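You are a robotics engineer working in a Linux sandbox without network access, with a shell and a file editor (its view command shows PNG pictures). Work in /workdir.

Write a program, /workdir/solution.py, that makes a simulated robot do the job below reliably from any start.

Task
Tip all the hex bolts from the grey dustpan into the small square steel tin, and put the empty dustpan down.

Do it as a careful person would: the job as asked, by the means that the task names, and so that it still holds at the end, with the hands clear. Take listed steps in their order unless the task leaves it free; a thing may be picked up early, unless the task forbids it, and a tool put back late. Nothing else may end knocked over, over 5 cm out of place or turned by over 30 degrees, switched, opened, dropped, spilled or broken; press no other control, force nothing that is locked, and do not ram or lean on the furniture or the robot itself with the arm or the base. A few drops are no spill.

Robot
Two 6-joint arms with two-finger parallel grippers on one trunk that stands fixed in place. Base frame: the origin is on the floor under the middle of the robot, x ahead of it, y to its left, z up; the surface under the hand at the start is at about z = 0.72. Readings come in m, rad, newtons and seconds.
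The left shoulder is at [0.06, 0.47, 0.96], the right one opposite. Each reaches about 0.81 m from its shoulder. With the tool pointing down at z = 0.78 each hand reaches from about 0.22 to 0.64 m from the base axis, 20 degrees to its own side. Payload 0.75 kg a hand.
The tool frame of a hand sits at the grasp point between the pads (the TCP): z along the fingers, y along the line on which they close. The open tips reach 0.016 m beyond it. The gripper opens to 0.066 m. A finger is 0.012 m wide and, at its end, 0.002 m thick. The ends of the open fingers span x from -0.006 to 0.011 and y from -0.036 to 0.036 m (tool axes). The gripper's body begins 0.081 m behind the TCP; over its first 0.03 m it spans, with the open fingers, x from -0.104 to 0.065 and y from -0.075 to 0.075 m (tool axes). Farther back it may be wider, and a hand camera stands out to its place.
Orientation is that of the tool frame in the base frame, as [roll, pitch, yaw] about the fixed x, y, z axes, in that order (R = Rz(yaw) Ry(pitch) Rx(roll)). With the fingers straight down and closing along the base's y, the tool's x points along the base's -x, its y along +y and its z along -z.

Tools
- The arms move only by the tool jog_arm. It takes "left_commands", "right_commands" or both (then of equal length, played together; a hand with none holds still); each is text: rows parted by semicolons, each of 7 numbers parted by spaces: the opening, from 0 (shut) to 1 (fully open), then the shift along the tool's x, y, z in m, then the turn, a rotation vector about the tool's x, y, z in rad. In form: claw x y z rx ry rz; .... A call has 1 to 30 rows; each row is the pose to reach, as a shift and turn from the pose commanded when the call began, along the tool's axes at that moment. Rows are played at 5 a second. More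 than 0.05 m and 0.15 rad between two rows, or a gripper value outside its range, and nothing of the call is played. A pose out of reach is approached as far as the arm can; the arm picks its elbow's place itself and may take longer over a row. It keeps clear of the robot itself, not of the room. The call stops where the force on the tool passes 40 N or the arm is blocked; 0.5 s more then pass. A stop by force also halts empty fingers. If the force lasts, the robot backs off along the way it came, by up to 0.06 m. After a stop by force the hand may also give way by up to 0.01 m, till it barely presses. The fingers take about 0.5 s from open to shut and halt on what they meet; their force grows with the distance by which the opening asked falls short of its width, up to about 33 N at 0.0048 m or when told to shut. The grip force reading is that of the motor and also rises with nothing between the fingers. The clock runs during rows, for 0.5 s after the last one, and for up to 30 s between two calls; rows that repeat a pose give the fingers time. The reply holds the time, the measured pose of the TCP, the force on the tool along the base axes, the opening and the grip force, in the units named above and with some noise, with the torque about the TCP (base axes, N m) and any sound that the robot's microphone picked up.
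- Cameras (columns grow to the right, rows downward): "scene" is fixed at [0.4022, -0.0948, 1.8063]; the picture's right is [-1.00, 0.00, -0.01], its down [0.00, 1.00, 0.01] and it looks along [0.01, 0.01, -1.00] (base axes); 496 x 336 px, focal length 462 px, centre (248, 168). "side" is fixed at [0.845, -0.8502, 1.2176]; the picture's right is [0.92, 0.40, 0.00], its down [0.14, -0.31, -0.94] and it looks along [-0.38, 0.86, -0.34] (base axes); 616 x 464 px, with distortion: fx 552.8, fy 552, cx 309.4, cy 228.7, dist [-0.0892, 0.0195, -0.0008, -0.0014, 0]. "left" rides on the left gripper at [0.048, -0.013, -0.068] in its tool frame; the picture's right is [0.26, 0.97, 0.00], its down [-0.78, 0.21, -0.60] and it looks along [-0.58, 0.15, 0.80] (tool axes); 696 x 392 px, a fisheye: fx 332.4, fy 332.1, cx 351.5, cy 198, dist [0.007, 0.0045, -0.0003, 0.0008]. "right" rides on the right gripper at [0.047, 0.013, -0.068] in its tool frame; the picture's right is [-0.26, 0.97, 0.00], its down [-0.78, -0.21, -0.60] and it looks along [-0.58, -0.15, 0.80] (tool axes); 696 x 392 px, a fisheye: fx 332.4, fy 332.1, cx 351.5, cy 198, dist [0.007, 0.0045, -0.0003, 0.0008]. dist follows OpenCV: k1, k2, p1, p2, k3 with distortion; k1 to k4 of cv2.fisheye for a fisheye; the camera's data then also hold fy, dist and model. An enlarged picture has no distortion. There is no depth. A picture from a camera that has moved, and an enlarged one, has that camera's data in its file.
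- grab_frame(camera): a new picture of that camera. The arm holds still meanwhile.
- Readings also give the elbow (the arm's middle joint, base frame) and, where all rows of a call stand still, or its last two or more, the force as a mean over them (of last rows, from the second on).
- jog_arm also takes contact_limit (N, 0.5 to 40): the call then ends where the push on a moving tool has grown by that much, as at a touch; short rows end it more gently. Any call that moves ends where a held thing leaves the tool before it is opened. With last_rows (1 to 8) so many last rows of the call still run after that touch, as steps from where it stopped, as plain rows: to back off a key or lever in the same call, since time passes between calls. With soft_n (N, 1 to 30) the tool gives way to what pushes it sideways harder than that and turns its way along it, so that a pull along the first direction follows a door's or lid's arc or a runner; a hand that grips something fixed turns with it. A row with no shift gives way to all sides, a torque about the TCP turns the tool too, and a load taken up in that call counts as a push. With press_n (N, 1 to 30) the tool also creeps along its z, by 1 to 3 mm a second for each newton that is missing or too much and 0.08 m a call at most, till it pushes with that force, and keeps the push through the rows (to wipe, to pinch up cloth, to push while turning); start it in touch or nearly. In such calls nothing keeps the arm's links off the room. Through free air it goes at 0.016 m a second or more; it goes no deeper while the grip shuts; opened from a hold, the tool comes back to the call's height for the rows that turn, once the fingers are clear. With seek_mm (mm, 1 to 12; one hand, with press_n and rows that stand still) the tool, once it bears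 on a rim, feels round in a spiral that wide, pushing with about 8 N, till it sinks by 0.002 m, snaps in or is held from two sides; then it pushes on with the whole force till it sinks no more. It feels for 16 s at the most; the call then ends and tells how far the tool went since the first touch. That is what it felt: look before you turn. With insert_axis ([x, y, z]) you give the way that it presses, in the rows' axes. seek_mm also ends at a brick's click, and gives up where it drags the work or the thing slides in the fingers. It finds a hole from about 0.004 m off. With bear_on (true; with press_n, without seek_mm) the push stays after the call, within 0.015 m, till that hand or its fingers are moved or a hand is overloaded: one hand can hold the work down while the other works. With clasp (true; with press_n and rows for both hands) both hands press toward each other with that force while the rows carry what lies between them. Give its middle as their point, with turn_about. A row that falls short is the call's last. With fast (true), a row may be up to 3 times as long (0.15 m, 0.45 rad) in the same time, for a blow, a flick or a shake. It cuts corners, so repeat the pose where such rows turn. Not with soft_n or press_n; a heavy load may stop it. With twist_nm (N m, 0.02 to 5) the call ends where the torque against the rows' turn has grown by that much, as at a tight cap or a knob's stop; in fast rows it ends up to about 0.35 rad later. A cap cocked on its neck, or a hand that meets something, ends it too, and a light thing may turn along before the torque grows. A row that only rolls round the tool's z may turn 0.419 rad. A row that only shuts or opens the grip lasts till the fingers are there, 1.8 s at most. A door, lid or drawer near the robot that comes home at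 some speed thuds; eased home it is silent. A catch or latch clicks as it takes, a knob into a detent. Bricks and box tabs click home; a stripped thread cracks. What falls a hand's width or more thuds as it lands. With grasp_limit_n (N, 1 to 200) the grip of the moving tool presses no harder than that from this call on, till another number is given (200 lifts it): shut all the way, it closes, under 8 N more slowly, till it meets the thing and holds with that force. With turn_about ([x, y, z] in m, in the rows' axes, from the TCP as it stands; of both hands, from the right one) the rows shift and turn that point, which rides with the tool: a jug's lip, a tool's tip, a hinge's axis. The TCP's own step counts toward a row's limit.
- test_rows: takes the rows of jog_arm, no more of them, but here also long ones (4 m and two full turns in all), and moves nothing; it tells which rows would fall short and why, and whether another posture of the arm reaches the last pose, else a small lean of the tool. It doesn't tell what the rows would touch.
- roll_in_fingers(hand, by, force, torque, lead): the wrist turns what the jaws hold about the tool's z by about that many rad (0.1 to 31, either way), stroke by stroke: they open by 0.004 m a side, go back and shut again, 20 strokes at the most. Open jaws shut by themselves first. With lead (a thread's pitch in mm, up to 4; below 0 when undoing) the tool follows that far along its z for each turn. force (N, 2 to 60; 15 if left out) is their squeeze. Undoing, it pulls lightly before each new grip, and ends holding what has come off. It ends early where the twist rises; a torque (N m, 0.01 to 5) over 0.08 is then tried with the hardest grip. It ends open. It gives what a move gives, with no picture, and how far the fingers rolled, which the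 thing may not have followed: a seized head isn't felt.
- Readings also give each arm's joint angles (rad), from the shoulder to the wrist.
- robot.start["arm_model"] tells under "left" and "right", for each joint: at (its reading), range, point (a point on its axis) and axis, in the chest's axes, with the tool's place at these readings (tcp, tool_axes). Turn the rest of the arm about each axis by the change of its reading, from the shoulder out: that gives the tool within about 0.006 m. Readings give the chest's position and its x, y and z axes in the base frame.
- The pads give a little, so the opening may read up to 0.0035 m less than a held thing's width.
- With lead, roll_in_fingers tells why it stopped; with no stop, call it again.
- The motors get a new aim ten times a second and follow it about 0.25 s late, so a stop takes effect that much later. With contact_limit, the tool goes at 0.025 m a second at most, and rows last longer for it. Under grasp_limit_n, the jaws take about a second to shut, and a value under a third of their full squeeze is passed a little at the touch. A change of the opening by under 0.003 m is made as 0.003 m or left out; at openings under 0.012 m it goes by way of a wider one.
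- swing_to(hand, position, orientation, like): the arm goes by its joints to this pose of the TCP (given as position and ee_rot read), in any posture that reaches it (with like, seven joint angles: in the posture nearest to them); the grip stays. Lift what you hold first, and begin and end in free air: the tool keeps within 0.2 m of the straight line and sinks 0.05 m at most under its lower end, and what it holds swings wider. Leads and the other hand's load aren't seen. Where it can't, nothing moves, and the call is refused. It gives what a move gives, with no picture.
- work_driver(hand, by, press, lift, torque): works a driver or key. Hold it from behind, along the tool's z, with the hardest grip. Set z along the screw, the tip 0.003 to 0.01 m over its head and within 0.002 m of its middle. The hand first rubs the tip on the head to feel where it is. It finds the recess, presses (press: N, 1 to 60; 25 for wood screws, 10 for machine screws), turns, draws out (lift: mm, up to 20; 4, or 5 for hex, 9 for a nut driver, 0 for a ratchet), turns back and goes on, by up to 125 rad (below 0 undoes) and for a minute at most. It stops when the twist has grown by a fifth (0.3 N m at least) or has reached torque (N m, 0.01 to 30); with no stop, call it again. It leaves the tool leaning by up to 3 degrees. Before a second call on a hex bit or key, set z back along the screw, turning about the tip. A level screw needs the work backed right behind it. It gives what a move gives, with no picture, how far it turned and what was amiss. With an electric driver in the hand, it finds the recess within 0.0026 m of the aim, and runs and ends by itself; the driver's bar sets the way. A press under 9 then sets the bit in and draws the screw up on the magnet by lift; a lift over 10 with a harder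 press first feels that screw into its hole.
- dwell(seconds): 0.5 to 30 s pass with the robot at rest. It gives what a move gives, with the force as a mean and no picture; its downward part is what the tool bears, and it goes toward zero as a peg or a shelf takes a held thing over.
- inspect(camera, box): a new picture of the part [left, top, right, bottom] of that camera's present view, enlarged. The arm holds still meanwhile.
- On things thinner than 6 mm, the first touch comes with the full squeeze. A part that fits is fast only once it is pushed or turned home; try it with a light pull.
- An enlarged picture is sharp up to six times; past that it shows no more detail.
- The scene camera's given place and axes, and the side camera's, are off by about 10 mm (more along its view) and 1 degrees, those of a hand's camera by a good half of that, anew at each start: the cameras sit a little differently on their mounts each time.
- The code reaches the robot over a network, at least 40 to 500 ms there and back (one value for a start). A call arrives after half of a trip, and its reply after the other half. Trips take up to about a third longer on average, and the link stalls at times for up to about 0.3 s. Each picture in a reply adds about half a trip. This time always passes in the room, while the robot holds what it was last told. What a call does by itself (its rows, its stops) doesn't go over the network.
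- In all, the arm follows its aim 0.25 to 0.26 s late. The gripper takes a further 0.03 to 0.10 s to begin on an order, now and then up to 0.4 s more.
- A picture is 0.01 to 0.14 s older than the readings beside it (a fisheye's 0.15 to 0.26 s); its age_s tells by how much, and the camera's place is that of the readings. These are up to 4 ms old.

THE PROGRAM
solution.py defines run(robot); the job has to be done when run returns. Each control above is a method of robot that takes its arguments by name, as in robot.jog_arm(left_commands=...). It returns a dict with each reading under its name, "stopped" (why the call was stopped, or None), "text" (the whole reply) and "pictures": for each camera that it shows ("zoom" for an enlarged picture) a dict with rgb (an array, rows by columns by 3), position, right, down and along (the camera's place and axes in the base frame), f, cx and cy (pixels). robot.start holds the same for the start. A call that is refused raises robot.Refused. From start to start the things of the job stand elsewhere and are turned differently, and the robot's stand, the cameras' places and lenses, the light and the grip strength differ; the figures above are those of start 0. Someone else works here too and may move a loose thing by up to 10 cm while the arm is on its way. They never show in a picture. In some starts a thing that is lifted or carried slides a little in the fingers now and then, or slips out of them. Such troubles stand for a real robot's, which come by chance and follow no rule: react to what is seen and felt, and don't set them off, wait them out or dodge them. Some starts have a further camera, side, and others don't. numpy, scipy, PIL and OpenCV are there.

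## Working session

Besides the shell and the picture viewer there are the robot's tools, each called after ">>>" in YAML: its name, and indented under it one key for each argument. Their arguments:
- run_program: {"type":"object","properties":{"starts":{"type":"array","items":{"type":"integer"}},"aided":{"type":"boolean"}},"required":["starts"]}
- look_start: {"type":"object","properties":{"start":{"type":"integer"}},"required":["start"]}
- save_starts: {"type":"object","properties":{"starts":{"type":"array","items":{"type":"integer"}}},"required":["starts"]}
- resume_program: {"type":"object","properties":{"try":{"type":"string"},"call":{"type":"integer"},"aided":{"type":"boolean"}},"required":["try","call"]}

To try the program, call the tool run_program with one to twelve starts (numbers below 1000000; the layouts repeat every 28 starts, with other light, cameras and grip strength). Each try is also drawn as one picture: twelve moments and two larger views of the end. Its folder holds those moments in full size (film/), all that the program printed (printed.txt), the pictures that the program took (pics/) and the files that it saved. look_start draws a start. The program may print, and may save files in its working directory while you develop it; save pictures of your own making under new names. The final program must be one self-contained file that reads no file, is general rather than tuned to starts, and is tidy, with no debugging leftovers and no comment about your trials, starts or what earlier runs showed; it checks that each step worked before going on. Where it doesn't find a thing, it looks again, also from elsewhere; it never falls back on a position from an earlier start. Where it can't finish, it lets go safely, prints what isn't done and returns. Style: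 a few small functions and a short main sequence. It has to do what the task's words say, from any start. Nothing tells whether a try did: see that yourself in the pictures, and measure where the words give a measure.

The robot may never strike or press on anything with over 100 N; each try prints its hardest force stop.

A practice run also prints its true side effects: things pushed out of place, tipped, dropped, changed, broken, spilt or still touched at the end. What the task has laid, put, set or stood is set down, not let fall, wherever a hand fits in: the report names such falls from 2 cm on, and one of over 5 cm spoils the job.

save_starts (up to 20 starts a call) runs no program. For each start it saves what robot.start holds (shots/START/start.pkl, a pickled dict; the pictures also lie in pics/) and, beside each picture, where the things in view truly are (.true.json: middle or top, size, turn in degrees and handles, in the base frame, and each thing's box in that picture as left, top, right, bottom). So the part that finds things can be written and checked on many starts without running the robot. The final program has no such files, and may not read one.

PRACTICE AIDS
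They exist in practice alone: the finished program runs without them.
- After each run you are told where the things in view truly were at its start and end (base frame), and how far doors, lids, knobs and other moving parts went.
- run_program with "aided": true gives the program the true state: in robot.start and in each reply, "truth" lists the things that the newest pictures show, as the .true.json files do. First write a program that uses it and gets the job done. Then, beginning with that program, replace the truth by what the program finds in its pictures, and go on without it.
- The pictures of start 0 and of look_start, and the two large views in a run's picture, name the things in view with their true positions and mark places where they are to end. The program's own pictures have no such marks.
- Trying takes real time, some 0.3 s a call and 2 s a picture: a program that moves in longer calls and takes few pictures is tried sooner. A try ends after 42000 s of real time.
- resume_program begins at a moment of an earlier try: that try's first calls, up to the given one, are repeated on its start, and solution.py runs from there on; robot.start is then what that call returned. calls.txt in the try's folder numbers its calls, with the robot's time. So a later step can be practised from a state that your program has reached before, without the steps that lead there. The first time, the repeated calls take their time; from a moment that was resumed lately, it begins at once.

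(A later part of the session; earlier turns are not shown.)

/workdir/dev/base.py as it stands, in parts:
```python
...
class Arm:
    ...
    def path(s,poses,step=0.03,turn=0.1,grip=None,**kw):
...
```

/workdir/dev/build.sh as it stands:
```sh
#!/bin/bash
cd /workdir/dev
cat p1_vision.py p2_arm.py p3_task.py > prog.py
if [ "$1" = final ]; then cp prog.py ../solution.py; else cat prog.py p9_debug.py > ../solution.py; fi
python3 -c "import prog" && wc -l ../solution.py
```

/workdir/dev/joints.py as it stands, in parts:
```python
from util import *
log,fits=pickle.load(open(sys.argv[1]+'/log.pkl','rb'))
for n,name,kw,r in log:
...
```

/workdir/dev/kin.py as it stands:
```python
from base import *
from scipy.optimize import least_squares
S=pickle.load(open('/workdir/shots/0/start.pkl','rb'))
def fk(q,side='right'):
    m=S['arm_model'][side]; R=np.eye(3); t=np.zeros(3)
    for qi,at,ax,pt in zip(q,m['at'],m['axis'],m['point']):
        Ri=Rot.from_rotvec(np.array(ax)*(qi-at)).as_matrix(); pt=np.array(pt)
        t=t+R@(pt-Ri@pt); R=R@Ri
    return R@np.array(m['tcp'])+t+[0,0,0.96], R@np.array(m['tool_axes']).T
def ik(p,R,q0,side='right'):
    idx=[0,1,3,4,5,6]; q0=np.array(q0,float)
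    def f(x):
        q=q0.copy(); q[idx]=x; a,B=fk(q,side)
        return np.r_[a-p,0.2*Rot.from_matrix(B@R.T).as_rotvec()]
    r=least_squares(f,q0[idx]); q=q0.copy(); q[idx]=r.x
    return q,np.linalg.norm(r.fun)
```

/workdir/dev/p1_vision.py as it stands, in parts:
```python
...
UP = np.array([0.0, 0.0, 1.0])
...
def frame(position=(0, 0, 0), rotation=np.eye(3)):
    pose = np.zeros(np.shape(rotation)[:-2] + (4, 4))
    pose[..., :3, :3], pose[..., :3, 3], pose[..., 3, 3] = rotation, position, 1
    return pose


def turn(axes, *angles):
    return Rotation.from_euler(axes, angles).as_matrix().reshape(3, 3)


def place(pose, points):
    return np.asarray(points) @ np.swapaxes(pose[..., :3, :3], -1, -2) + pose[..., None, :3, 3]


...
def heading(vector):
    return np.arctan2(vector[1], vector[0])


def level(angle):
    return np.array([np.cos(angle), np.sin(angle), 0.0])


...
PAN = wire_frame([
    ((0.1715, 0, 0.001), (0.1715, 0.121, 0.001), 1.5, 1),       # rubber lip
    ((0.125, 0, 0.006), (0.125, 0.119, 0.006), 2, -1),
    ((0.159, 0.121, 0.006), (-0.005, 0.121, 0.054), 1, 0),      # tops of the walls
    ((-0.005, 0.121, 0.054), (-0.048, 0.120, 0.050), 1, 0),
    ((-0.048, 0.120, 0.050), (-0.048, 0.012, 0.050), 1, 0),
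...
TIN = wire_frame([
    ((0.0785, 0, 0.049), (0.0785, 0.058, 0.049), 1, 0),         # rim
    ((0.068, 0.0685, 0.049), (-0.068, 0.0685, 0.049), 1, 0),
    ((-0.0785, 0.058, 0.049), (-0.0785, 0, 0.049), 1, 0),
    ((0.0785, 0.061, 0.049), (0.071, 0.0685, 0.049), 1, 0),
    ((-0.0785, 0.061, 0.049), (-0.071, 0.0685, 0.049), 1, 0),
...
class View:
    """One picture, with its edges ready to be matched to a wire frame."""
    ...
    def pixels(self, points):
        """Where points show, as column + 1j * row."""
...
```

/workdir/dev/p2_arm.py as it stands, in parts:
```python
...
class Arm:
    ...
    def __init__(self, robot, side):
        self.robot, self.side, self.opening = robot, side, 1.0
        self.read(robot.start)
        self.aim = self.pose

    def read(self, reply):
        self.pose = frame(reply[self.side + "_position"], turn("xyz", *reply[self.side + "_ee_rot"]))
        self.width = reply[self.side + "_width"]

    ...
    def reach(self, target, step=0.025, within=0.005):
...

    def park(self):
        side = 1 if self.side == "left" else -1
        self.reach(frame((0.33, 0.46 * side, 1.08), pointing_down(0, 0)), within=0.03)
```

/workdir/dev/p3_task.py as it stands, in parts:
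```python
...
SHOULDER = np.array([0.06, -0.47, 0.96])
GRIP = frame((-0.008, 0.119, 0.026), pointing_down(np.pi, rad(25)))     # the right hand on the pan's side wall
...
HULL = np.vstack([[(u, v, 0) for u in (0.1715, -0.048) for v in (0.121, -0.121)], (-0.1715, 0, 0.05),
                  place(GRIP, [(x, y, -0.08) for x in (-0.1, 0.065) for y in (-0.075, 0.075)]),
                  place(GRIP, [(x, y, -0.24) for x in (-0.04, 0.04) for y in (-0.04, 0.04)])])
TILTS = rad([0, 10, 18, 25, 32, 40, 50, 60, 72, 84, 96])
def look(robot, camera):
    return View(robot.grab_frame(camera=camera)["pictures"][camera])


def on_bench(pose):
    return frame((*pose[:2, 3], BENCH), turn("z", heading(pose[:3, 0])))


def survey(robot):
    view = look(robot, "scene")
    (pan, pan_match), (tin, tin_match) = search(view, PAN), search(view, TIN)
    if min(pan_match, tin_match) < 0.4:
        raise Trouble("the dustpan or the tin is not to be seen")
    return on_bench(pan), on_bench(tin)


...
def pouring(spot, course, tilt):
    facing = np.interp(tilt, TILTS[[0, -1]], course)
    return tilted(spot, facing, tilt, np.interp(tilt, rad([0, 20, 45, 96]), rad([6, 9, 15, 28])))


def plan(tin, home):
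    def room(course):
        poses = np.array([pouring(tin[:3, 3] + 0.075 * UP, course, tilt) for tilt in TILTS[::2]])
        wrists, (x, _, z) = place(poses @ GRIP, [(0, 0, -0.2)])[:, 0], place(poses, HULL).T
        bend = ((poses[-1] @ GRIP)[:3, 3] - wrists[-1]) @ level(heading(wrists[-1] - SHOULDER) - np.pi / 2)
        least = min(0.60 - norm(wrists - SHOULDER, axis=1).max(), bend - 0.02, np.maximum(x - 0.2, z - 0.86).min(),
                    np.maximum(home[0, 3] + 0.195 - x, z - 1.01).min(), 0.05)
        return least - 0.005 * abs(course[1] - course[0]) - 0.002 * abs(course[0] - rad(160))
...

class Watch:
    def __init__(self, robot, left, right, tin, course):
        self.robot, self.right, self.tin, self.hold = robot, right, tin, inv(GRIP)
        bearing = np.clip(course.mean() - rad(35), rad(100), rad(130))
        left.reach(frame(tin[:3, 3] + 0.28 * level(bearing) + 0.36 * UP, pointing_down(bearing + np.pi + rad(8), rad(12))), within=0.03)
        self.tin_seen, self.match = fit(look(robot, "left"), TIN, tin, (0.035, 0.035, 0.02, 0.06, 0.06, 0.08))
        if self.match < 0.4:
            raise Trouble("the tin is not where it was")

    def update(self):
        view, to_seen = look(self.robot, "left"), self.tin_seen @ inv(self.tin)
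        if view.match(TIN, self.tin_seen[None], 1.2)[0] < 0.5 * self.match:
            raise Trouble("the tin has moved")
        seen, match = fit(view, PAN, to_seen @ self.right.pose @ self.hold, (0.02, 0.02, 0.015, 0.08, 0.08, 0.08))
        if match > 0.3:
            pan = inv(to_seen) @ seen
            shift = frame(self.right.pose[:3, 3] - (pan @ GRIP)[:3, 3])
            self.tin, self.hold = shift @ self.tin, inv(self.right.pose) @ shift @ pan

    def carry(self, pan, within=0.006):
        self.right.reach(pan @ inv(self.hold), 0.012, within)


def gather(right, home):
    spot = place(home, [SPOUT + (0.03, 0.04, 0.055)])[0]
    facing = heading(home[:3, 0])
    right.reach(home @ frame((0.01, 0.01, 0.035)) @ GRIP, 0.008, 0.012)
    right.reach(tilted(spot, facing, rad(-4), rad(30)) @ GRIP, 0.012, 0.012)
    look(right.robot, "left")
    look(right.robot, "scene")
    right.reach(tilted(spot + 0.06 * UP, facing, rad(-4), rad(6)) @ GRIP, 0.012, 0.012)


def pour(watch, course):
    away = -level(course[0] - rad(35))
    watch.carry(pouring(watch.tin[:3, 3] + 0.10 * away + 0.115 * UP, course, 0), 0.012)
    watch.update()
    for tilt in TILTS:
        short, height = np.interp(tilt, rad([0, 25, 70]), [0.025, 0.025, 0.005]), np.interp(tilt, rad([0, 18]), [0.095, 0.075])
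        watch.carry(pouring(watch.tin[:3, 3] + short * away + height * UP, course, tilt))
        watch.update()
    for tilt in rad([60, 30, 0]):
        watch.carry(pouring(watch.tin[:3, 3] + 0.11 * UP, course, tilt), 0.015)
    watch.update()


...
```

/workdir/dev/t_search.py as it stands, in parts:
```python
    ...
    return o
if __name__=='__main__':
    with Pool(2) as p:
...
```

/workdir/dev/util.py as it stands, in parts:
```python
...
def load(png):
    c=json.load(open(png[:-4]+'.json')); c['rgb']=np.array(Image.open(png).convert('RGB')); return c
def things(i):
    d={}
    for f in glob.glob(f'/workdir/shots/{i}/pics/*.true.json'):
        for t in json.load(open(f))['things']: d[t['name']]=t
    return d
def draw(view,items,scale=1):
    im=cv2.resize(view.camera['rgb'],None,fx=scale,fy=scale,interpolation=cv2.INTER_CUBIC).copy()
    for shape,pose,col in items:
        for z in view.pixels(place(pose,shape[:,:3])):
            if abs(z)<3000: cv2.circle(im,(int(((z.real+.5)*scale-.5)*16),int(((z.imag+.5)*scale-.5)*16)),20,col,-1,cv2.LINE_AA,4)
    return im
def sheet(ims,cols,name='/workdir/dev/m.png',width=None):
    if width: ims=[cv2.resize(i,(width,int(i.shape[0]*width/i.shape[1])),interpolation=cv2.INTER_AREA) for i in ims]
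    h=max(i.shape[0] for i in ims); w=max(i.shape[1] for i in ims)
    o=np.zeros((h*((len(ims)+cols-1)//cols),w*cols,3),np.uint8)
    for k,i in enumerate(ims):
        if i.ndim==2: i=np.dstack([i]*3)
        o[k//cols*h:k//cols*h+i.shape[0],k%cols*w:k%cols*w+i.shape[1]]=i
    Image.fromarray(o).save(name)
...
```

View /workdir/dev/m.png

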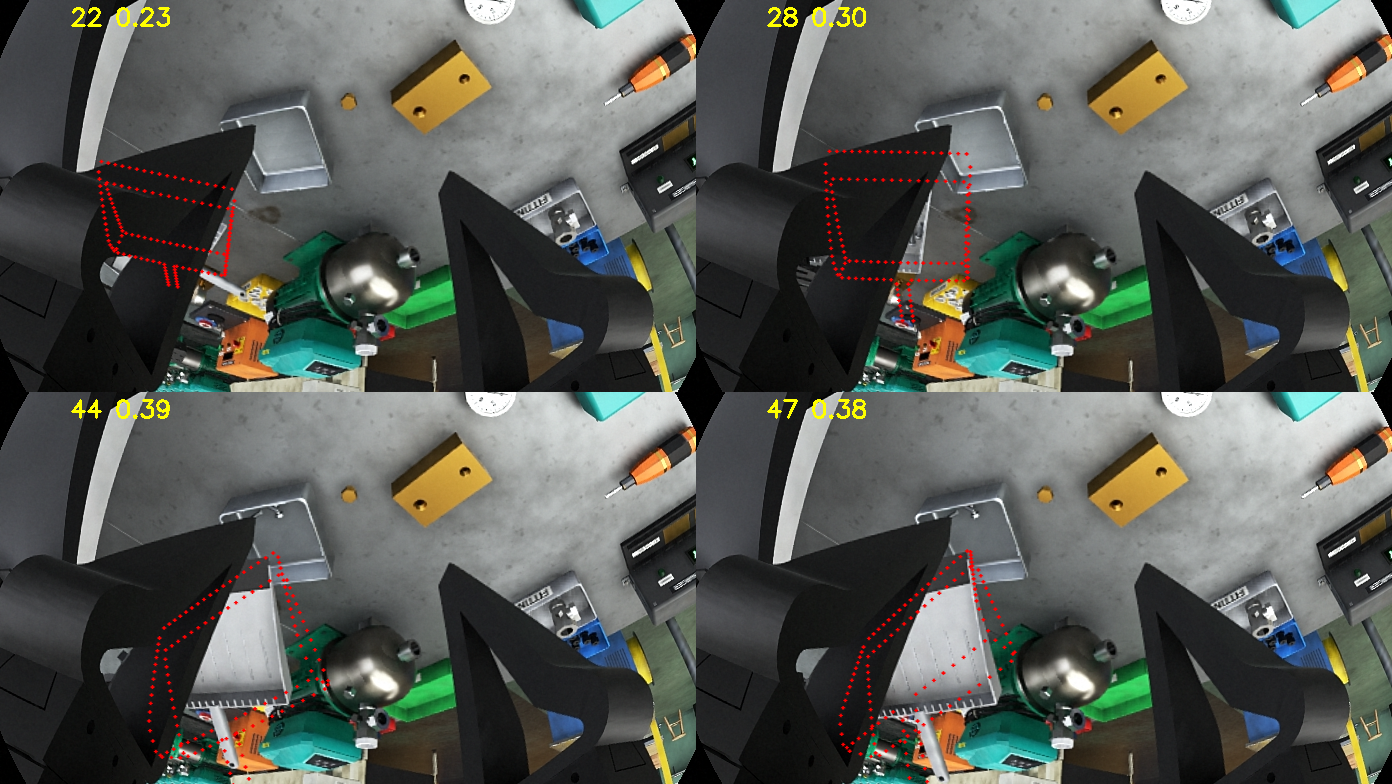

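```bash
cd /workdir/dev; ls ../runs/009_start6/pics | grep png | tr '\n' ' '; df -h /workdir | tail -1
cat > show.py <<'EOF'
from util import *
import os
def shots(d):
    log,fits=pickle.load(open(d+'/log.pkl','rb'))
    files=[f for f in sorted(glob.glob(d+'/pics/*.png')) if not os.path.basename(f).startswith('000')]
    calls=[(n,kw['camera']+('Z' if name=='inspect' else ''),r) for n,name,kw,r in log if name in('grab_frame','inspect')]
    return [(n,cam,f,[x for x in fits if x[0]==n],r) for (n,cam,r),f in zip(calls,files)]
if __name__=='__main__':
    ims=[]
    for spec in sys.argv[1:]:
        d,cam,*sel=spec.split(':'); d=glob.glob('/workdir/runs/'+d)[0]
        S=[s for s in shots(d) if s[1]==cam or cam=='']
        if sel: S=[s for s in S if str(s[0]) in sel[0].split(',')] if not sel[0].startswith('i') else [S[int(i)] for i in sel[0][1:].split(',') if int(i)<len(S)]
        for n,c,f,F,r in S:
            v=View(load(f))
            im=draw(v,[(PAN if k=='pan' else TIN,p,(255,0,0) if k=='pan' else (0,160,255)) for _,k,g,p,m in F])
            cv2.putText(im,f"{d.split('start')[1]}/{n} "+' '.join(f'{x[4]:.2f}' for x in F),(70,25),0,0.8,(255,255,0),2); ims.append(im)
    sheet(ims[:15],3 if len(ims)>4 else 2,width=540 if len(ims)>4 else 696)
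EOF
cat > t_plan.py <<'EOF'
from util import *
import kin
def margins(tin,home,course):
    poses = np.array([pouring(tin[:3, 3] + 0.08 * UP, course, tilt) for tilt in TILTS[::2]])
    wrists, (x, _, z) = place(poses @ GRIP, [(0, 0, -0.2)])[:, 0], place(poses, HULL).T
    bend = ((poses[-1] @ GRIP)[:3, 3] - wrists[-1]) @ level(heading(wrists[-1] - SHOULDER) - np.pi / 2)
    return np.array([norm(wrists - SHOULDER, axis=1).max(), bend, np.maximum(x - 0.2, z - 0.86).min(), np.maximum(home[0, 3] + 0.195 - x, z - 1.01).min()])
for i in range(28):
    t=things(i); pan=frame((*t['dustpan']['centre'][:2],.72),turn('z',np.pi)); tin=frame((*t['drip tray']['centre'][:2],.72))
    c=plan(tin,pan); q=np.array([0.7,0.06,0,1.39,0,1.7,0.69]); qs=[]
    for p in TILTS:
        H=pouring(tin[:3,3]+.08*UP,c,p)@GRIP; q,e=kin.ik(H[:3,3],H[:3,:3],q); qs.append(q)
    qs=np.array(qs)
    print(i,pan[0,3],tin[:2,3],np.degrees(c).round(),margins(tin,pan,c),'elbow',qs[:,3].min().round(1),'q4',qs[-1,4].round(1),'q5',qs[:,5].min().round(1),qs[:,5].max().round(1),'q6',qs[[0,-1],6].round(1))
EOF
python3 - <<'EOF'
s=open('p3_task.py').read()
a=s.index("    def room(course):"); b=s.index("class Watch")
s=s[:a]+'''    def risk(course):
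        poses = np.array([pouring(tin[:3, 3] + 0.08 * UP, course, tilt) for tilt in TILTS[::2]])
        wrists, (x, _, z) = place(poses @ GRIP, [(0, 0, -0.2)])[:, 0], place(poses, HULL).T
        stretch = 0.58 - norm(wrists - SHOULDER, axis=1).max()
        bend = ((poses[-1] @ GRIP)[:3, 3] - wrists[-1]) @ level(heading(wrists[-1] - SHOULDER) - np.pi / 2)
        stand = np.maximum(x - 0.2, z - 0.86).min()
        clutter = np.maximum(home[0, 3] + 0.195 - x, z - 1.01).min()
        return np.exp(-np.array([stretch, bend - 0.04, stand, clutter - 0.02]) / (0.03, 0.02, 0.02, 0.02)).sum() + 0.05 * np.ptp(course)
    return min((rad([a, b]) for a in range(100, 200, 5) for b in range(a, 230, 5)), key=risk)


'''+s[b:]
open('p3_task.py','w').write(s)
EOF
./build.sh; OMP_NUM_THREADS=1 python3 t_plan.py
```

```text
000_left.png 000_right.png 000_scene.png 000_side.png 004_scene.png 007_left.png 009_right.png 012_right.png 015_right.png 022_left.png 023_scene.png 028_left.png 030_left.png 033_left.png 035_left.png 039_left.png 044_left.png 047_left.png 050_left.png 052_left.png 055_left.png 058_left.png 061_left.png 068_left.png 077_left.png 080_scene.png /dev/vda        252G  1.7G   80G   3% /
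419 ../solution.py
0 0.598 [0.401 0.037] [155. 160.] [0.449 0.177 0.032 0.133] elbow 1.7 q4 -2.0 q5 1.0 1.8 q6 [1.4 1.8]
1 0.548 [ 0.513 -0.037] [110. 170.] [0.471 0.135 0.06  0.087] elbow 1.5 q4 -2.4 q5 1.2 1.6 q6 [2.2 2.1]
2 0.598 [0.559 0.023] [125. 170.] [0.535 0.134 0.093 0.074] elbow 1.2 q4 -2.4 q5 1.3 1.5 q6 [1.8 2. ]
3 0.598 [0.46 0.11] [140. 190.] [0.536 0.1   0.063 0.116] elbow 1.2 q4 -2.6 q5 1.2 1.4 q6 [1.7 2.2]
4 0.498 [ 0.445 -0.094] [125. 130.] [0.448 0.168 0.032 0.111] elbow 1.7 q4 -1.7 q5 1.0 2.1 q6 [1.9 1.6]
5 0.598 [ 0.389 -0.017] [155. 155.] [0.404 0.178 0.032 0.145] elbow 1.9 q4 -1.9 q5 0.8 1.9 q6 [1.4 1.8]
6 0.498 [0.501 0.06 ] [110. 175.] [0.54  0.137 0.054 0.046] elbow 1.1 q4 -2.4 q5 1.4 1.7 q6 [2.2 2. ]
7 0.548 [0.374 0.078] [155. 165.] [0.471 0.176 0.032 0.11 ] elbow 1.6 q4 -2.0 q5 1.0 1.8 q6 [1.5 1.8]
8 0.548 [ 0.462 -0.03 ] [135. 150.] [0.446 0.178 0.032 0.113] elbow 1.7 q4 -2.0 q5 1.0 1.9 q6 [1.7 1.8]
9 0.498 [0.326 0.065] [160. 165.] [0.442 0.178 0.032 0.089] elbow 1.7 q4 -1.9 q5 0.9 1.9 q6 [1.5 1.8]
10 0.498 [0.366 0.07 ] [150. 165.] [0.466 0.176 0.032 0.09 ] elbow 1.6 q4 -2.0 q5 1.0 1.8 q6 [1.7 1.8]
11 0.548 [ 0.476 -0.069] [120. 180.] [0.414 0.098 0.047 0.107] elbow 1.8 q4 -2.6 q5 1.1 1.6 q6 [2.  2.3]
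12 0.598 [0.395 0.037] [155. 160.] [0.446 0.177 0.032 0.139] elbow 1.7 q4 -2.0 q5 1.0 1.8 q6 [1.5 1.8]
13 0.498 [0.419 0.024] [135. 155.] [0.469 0.178 0.032 0.102] elbow 1.6 q4 -2.0 q5 1.1 1.9 q6 [1.9 1.7]
14 0.548 [ 0.406 -0.064] [140. 140.] [0.421 0.173 0.032 0.147] elbow 1.8 q4 -1.7 q5 0.9 2.1 q6 [1.7 1.7]
15 0.548 [0.389 0.02 ] [150. 155.] [0.444 0.178 0.032 0.117] elbow 1.7 q4 -1.9 q5 0.9 1.9 q6 [1.6 1.7]
16 0.598 [ 0.577 -0.007] [120. 165.] [0.529 0.141 0.093 0.064] elbow 1.2 q4 -2.4 q5 1.3 1.5 q6 [1.8 2. ]
17 0.598 [0.431 0.066] [150. 165.] [0.487 0.171 0.032 0.125] elbow 1.5 q4 -2.1 q5 1.1 1.7 q6 [1.5 1.8]
18 0.598 [0.392 0.129] [160. 170.] [0.517 0.171 0.032 0.123] elbow 1.3 q4 -2.1 q5 1.1 1.7 q6 [1.4 1.7]
19 0.548 [0.323 0.079] [165. 165.] [0.451 0.178 0.032 0.125] elbow 1.7 q4 -1.9 q5 0.9 1.9 q6 [1.4 1.7]
20 0.498 [0.317 0.092] [165. 170.] [0.454 0.176 0.032 0.081] elbow 1.6 q4 -2.0 q5 1.0 1.8 q6 [1.4 1.8]
21 0.548 [0.357 0.154] [160. 175.] [0.524 0.168 0.032 0.108] elbow 1.2 q4 -2.1 q5 1.2 1.6 q6 [1.5 1.7]
22 0.498 [0.298 0.105] [170. 170.] [0.466 0.177 0.032 0.086] elbow 1.6 q4 -2.0 q5 1.0 1.8 q6 [1.4 1.7]
23 0.598 [ 0.458 -0.009] [140. 185.] [0.443 0.098 0.044 0.122] elbow 1.7 q4 -2.6 q5 1.0 1.5 q6 [1.6 2.3]
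24 0.598 [ 0.408 -0.061] [150. 150.] [0.385 0.178 0.032 0.148] elbow 2.0 q4 -1.8 q5 0.8 2.0 q6 [1.5 1.9]
25 0.498 [ 0.385 -0.034] [140. 145.] [0.427 0.174 0.032 0.118] elbow 1.8 q4 -1.8 q5 0.9 2.0 q6 [1.8 1.7]
26 0.548 [0.459 0.12 ] [135. 190.] [0.545 0.102 0.062 0.082] elbow 1.1 q4 -2.6 q5 1.2 1.5 q6 [1.8 2.1]
27 0.548 [0.514 0.028] [120. 175.] [0.511 0.129 0.07  0.072] elbow 1.3 q4 -2.4 q5 1.3 1.5 q6 [2.  2.1]
```

```bash
cd /workdir/dev; python3 - <<'EOF'
s=open('p3_task.py').read()
s=s.replace("rad([6, 9, 15, 28])","rad([6, 9, 16, 34])")
a=s.index("        bearing = np.clip("); b=s.index("        self.tin_seen, self.match")
s=s[:a]+'''        eye = np.maximum(tin[:3, 3] + (-0.22, 0.27, 0.45), (0.2, -1, 0))
        left.look_at(eye, tin[:3, 3] + (0, -0.09, 0.12))
'''+s[b:]
a=s.index("    away = -level("); b=s.index("    for tilt in rad([60, 30, 0])")
s=s[:a]+'''    watch.carry(pouring(watch.tin[:3, 3] + 0.125 * UP, course, 0), 0.012)
    watch.update()
    for tilt in TILTS:
        short, height = np.interp(tilt, rad([25, 70]), [0.025, 0.005]), np.interp(tilt, rad([0, 20]), [0.09, 0.072])
        watch.carry(pouring(watch.tin[:3, 3] - short * level(course[0] - rad(20)) + height * UP, course, tilt))
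        watch.update()
'''+s[b:]
s=s.replace('''def on_bench(pose):''','''def close_up(robot, camera, view, shape, pose):
    at = view.pixels(place(pose, shape[:, :3]))
    rows, columns = view.grey.shape
    box = np.clip([at.real.min() - 8, at.imag.min() - 8, at.real.max() + 8, at.imag.max() + 8], 0, [columns, rows] * 2)
    return View(robot.inspect(camera=camera, box=[int(v) for v in box])["pictures"]["zoom"])


def on_bench(pose):''')
s=s.replace('''    return on_bench(pan), on_bench(tin)''','''    close_up(robot, "scene", view, PAN, pan)
    close_up(robot, "scene", view, TIN, tin)
    return on_bench(pan), on_bench(tin)''')
s=s.replace('''    look(right.robot, "left")
    look(right.robot, "scene")
''','')
s=s.replace('''    watch.update()
    for tilt in TILTS:''','''    watch.update()
    look(watch.robot, "scene")
    for tilt in TILTS:''')
s=s.replace('''            look(robot, "scene")
            return''','''            survey(robot)
            return''')
open('p3_task.py','w').write(s)
s=open('p2_arm.py').read()
s=s.replace('''        self.aim = self.pose

    def read''','''        self.aim = self.pose
        camera = View(robot.start["pictures"][side])
        self.mount = inv(self.pose) @ frame(camera.eye, camera.axes.T)

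    def read''')
s=s.replace('''    def park(self):''','''    def look_at(self, eye, point):
        along = (point - eye) / norm(point - eye)
        right = level(heading(along) + np.pi / 2)
        self.reach(frame(eye, np.c_[right, np.cross(along, right), along]) @ inv(self.mount), within=0.02)

    def park(self):''')
open('p2_arm.py','w').write(s)
EOF
./build.sh
```

```text
433 ../solution.py
```

>>> run_program:
  starts: [0,4,22,26]
  aided: true

```text
start 0: the program ran to its end; ended at 130 s after 68 calls; force stops 0; side effects: none; picture: runs/010_start0/film.png
truly, at the start (base frame, m): dustpan middle [0.598, -0.25, 0.752], turned 180.0 degrees; drip tray middle [0.401, 0.037, 0.745], turned -89.0 degrees; hex bolt middle [0.56, -0.28, 0.73], turned 180.0 degrees; hex bolt middle [0.56, -0.26, 0.73], turned 180.0 degrees; hex bolt middle [0.56, -0.24, 0.73], turned 180.0 degrees
truly, at the end (base frame, m): dustpan middle [0.6, -0.26, 0.752], turned 180.0 degrees; drip tray middle [0.401, 0.037, 0.745], turned -89.0 degrees; hex bolt middle [0.342, 0.046, 0.73], turned -103.0 degrees; hex bolt middle [0.394, 0.027, 0.728], turned -119.0 degrees; hex bolt middle [0.371, 0.066, 0.73], turned -69.0 degrees

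start 4: the program ran to its end; ended at 102 s after 62 calls; force stops 0; side effects: none; picture: runs/010_start4/film.png
truly, at the start (base frame, m): dustpan middle [0.498, -0.3, 0.752], turned -180.0 degrees; drip tray middle [0.445, -0.094, 0.745], turned 0.0 degrees; hex bolt middle [0.46, -0.33, 0.73], turned 180.0 degrees; hex bolt middle [0.46, -0.31, 0.73], turned -180.0 degrees; hex bolt middle [0.46, -0.29, 0.73], turned -180.0 degrees; brass priming plug middle [0.53, 0.14, 0.73], turned -180.0 degrees
truly, at the end (base frame, m): dustpan middle [0.498, -0.303, 0.752], turned -180.0 degrees; drip tray middle [0.445, -0.094, 0.745], turned 0.0 degrees; hex bolt middle [0.402, -0.088, 0.729], turned -82.0 degrees; hex bolt middle [0.396, -0.053, 0.728], turned -8.0 degrees; hex bolt middle [0.456, -0.07, 0.729], turned -132.0 degrees; pressure gauge middle [0.6, -0.562, 0.801], turned -90.0 degrees; pressure gauge middle [0.54, 0.389, 0.732], turned -180.0 degrees; terminal box middle [0.6, 0.56, 0.745], turned -90.0 degrees; brass priming plug middle [0.6, -0.64, 0.77], turned -90.0 degrees

start 22: the program ran to its end; ended at 116 s after 67 calls; force stops 0; side effects: none; picture: runs/010_start22/film.png
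truly, at the start (base frame, m): dustpan middle [0.498, -0.25, 0.752], turned -180.0 degrees; drip tray middle [0.298, 0.105, 0.745], turned 68.0 degrees; hex bolt middle [0.46, -0.28, 0.73], turned 180.0 degrees; hex bolt middle [0.46, -0.26, 0.73], turned -180.0 degrees; hex bolt middle [0.46, -0.24, 0.73], turned -180.0 degrees; brass priming plug middle [0.53, 0.19, 0.73], turned -180.0 degrees; brass manifold block middle [0.6, 0.3, 0.74], turned -90.0 degrees; pressure gauge middle [0.6, -0.512, 0.801], turned -90.0 degrees
truly, at the end (base frame, m): dustpan middle [0.499, -0.256, 0.752], turned 180.0 degrees; drip tray middle [0.298, 0.105, 0.745], turned 68.0 degrees; hex bolt middle [0.241, 0.122, 0.729], turned 80.0 degrees; hex bolt middle [0.276, 0.078, 0.729], turned 141.0 degrees; hex bolt middle [0.268, 0.1, 0.729], turned 145.0 degrees; pressure gauge middle [0.6, -0.512, 0.801], turned -90.0 degrees; pressure gauge middle [0.54, 0.439, 0.732], turned -180.0 degrees; far cover screw middle [0.6, 0.55, 0.779], slid to 0.0 (shut 0.0, open 0.007); brass priming plug middle [0.6, -0.59, 0.77], turned -90.0 degrees; brass manifold block middle [0.6, -0.55, 0.74], turned -90.0 degrees
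truly, parts that move: far cover screw slides from 0 (shut) to 7 (open) mm: 0 at the start, 0 to 0 on the way, 0 at the end

start 26: the program ran to its end; ended at 136 s after 69 calls; force stops 0; side effects: none; picture: runs/010_start26/film.png
truly, at the start (base frame, m): dustpan middle [0.548, -0.25, 0.752], turned 180.0 degrees; drip tray middle [0.459, 0.12, 0.745], turned -86.0 degrees; hex bolt middle [0.51, -0.28, 0.73], turned 180.0 degrees; hex bolt middle [0.51, -0.26, 0.73], turned 180.0 degrees; hex bolt middle [0.51, -0.24, 0.73], turned 180.0 degrees
truly, at the end (base frame, m): dustpan middle [0.546, -0.239, 0.752], turned -178.0 degrees; drip tray middle [0.459, 0.12, 0.745], turned -86.0 degrees; hex bolt middle [0.431, 0.097, 0.729], turned -35.0 degrees; hex bolt middle [0.412, 0.065, 0.729], turned -89.0 degrees; hex bolt middle [0.419, 0.137, 0.731], turned -29.0 degrees; pressure gauge middle [0.65, -0.512, 0.801], turned -90.0 degrees; pressure gauge middle [0.59, 0.439, 0.732], turned 180.0 degrees; far cover screw middle [0.65, 0.55, 0.779], slid to 0.0 (shut 0.0, open 0.007)
truly, parts that move: far cover screw slides from 0 (shut) to 7 (open) mm: 0 at the start, 0 to 0 on the way, 0 at the end
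```

```bash
cd /workdir/dev; python3 show.py 010_start0:left:i0,1,5,8,12 010_start22:left:i0,1,5,8,12 010_start26:left:i0,1,5,8,12; for s in 0 4 22 26; do grep fit ../runs/010_start$s/out.txt | awk '{printf "%s:%s ", $2,$3}'; echo; done; grep -h "fit pan" ../runs/010_start26/out.txt | sed 's/  */ /g'
```

```text
pan:0.66 tin:0.86 tin:0.73 pan:0.67 pan:0.21 pan:0.64 pan:0.63 pan:0.63 pan:0.64 pan:0.63 pan:0.64 pan:0.64 pan:0.61 pan:0.63 pan:0.61 pan:0.58 pan:0.62 pan:0.64 pan:0.65 tin:0.85 
pan:0.73 tin:0.86 tin:0.70 pan:0.67 pan:0.17 pan:0.63 pan:0.56 pan:0.54 pan:0.62 pan:0.59 pan:0.60 pan:0.59 pan:0.56 pan:0.65 pan:0.68 pan:0.58 pan:0.56 pan:0.56 pan:0.72 tin:0.84 
pan:0.73 tin:0.78 tin:0.68 pan:0.68 pan:0.20 pan:0.48 pan:0.47 pan:0.53 pan:0.52 pan:0.44 pan:0.42 pan:0.39 pan:0.47 pan:0.52 pan:0.60 pan:0.55 pan:0.41 pan:0.53 pan:0.74 tin:0.77 
pan:0.74 tin:0.82 tin:0.71 pan:0.69 pan:0.19 pan:0.65 pan:0.65 pan:0.64 pan:0.68 pan:0.71 pan:0.68 pan:0.68 pan:0.62 pan:0.66 pan:0.63 pan:0.64 pan:0.40 pan:0.63 pan:0.74 tin:0.82 
 fit pan 0.74 at[ 547 -257 716] ypr[180 1 0] d[-1 -1 -3][0 0 0]
 fit pan 0.69 at[ 541 -240 722] ypr[-180 -2 -1] d[-6 17 2][1 2 0]
 fit pan 0.19 at[ 540 -246 724] ypr[-179 -1 -1] d[-7 -1 -3][0 0 0]
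 fit pan 0.65 at[488 -58 831] ypr[129 0 10] d[ 9 -7 -16][-4 3 -2]
 fit pan 0.65 at[492 -71 815] ypr[130 -1 5] d[0 0 0][-1 0 0]
 fit pan 0.64 at[513 -66 835] ypr[137 9 7] d[ 2 -3 -3][-1 1 -1]
 fit pan 0.68 at[525 -53 850] ypr[145 16 7] d[ 1 0 -1][0 0 1]
 fit pan 0.71 at[531 -39 875] ypr[152 24 7] d[-4 2 3][ 1 -1 2]
 fit pan 0.68 at[542 -22 890] ypr[157 31 12] d[ 2 -3 -3][0 0 0]
 fit pan 0.68 at[542 1 916] ypr[166 37 14] d[-1 1 1][2 1 1]
 fit pan 0.62 at[529 46 949] ypr[-177 50 24] d[-9 13 10][-1 -3 3]
 fit pan 0.66 at[530 60 957] ypr[-165 54 32] d[ 1 -5 -3][1 1 0]
 fit pan 0.63 at[501 99 970] ypr[-134 60 54] d[-2 1 -1][0 1 0]
 fit pan 0.64 at[468 126 987] ypr[-101 63 76] d[-5 4 1][1 1 1]
 fit pan 0.40 at[439 122 987] ypr[-72 52 99] d[ 0 -5 -2][-6 -1 -4]
 fit pan 0.63 at[499 -67 827] ypr[124 0 5] d[ 18 -19 -9][-2 0 -7]
 fit pan 0.74 at[ 546 -246 720] ypr[-179 1 0] d[0 0 1][ 0 -1 0]
```

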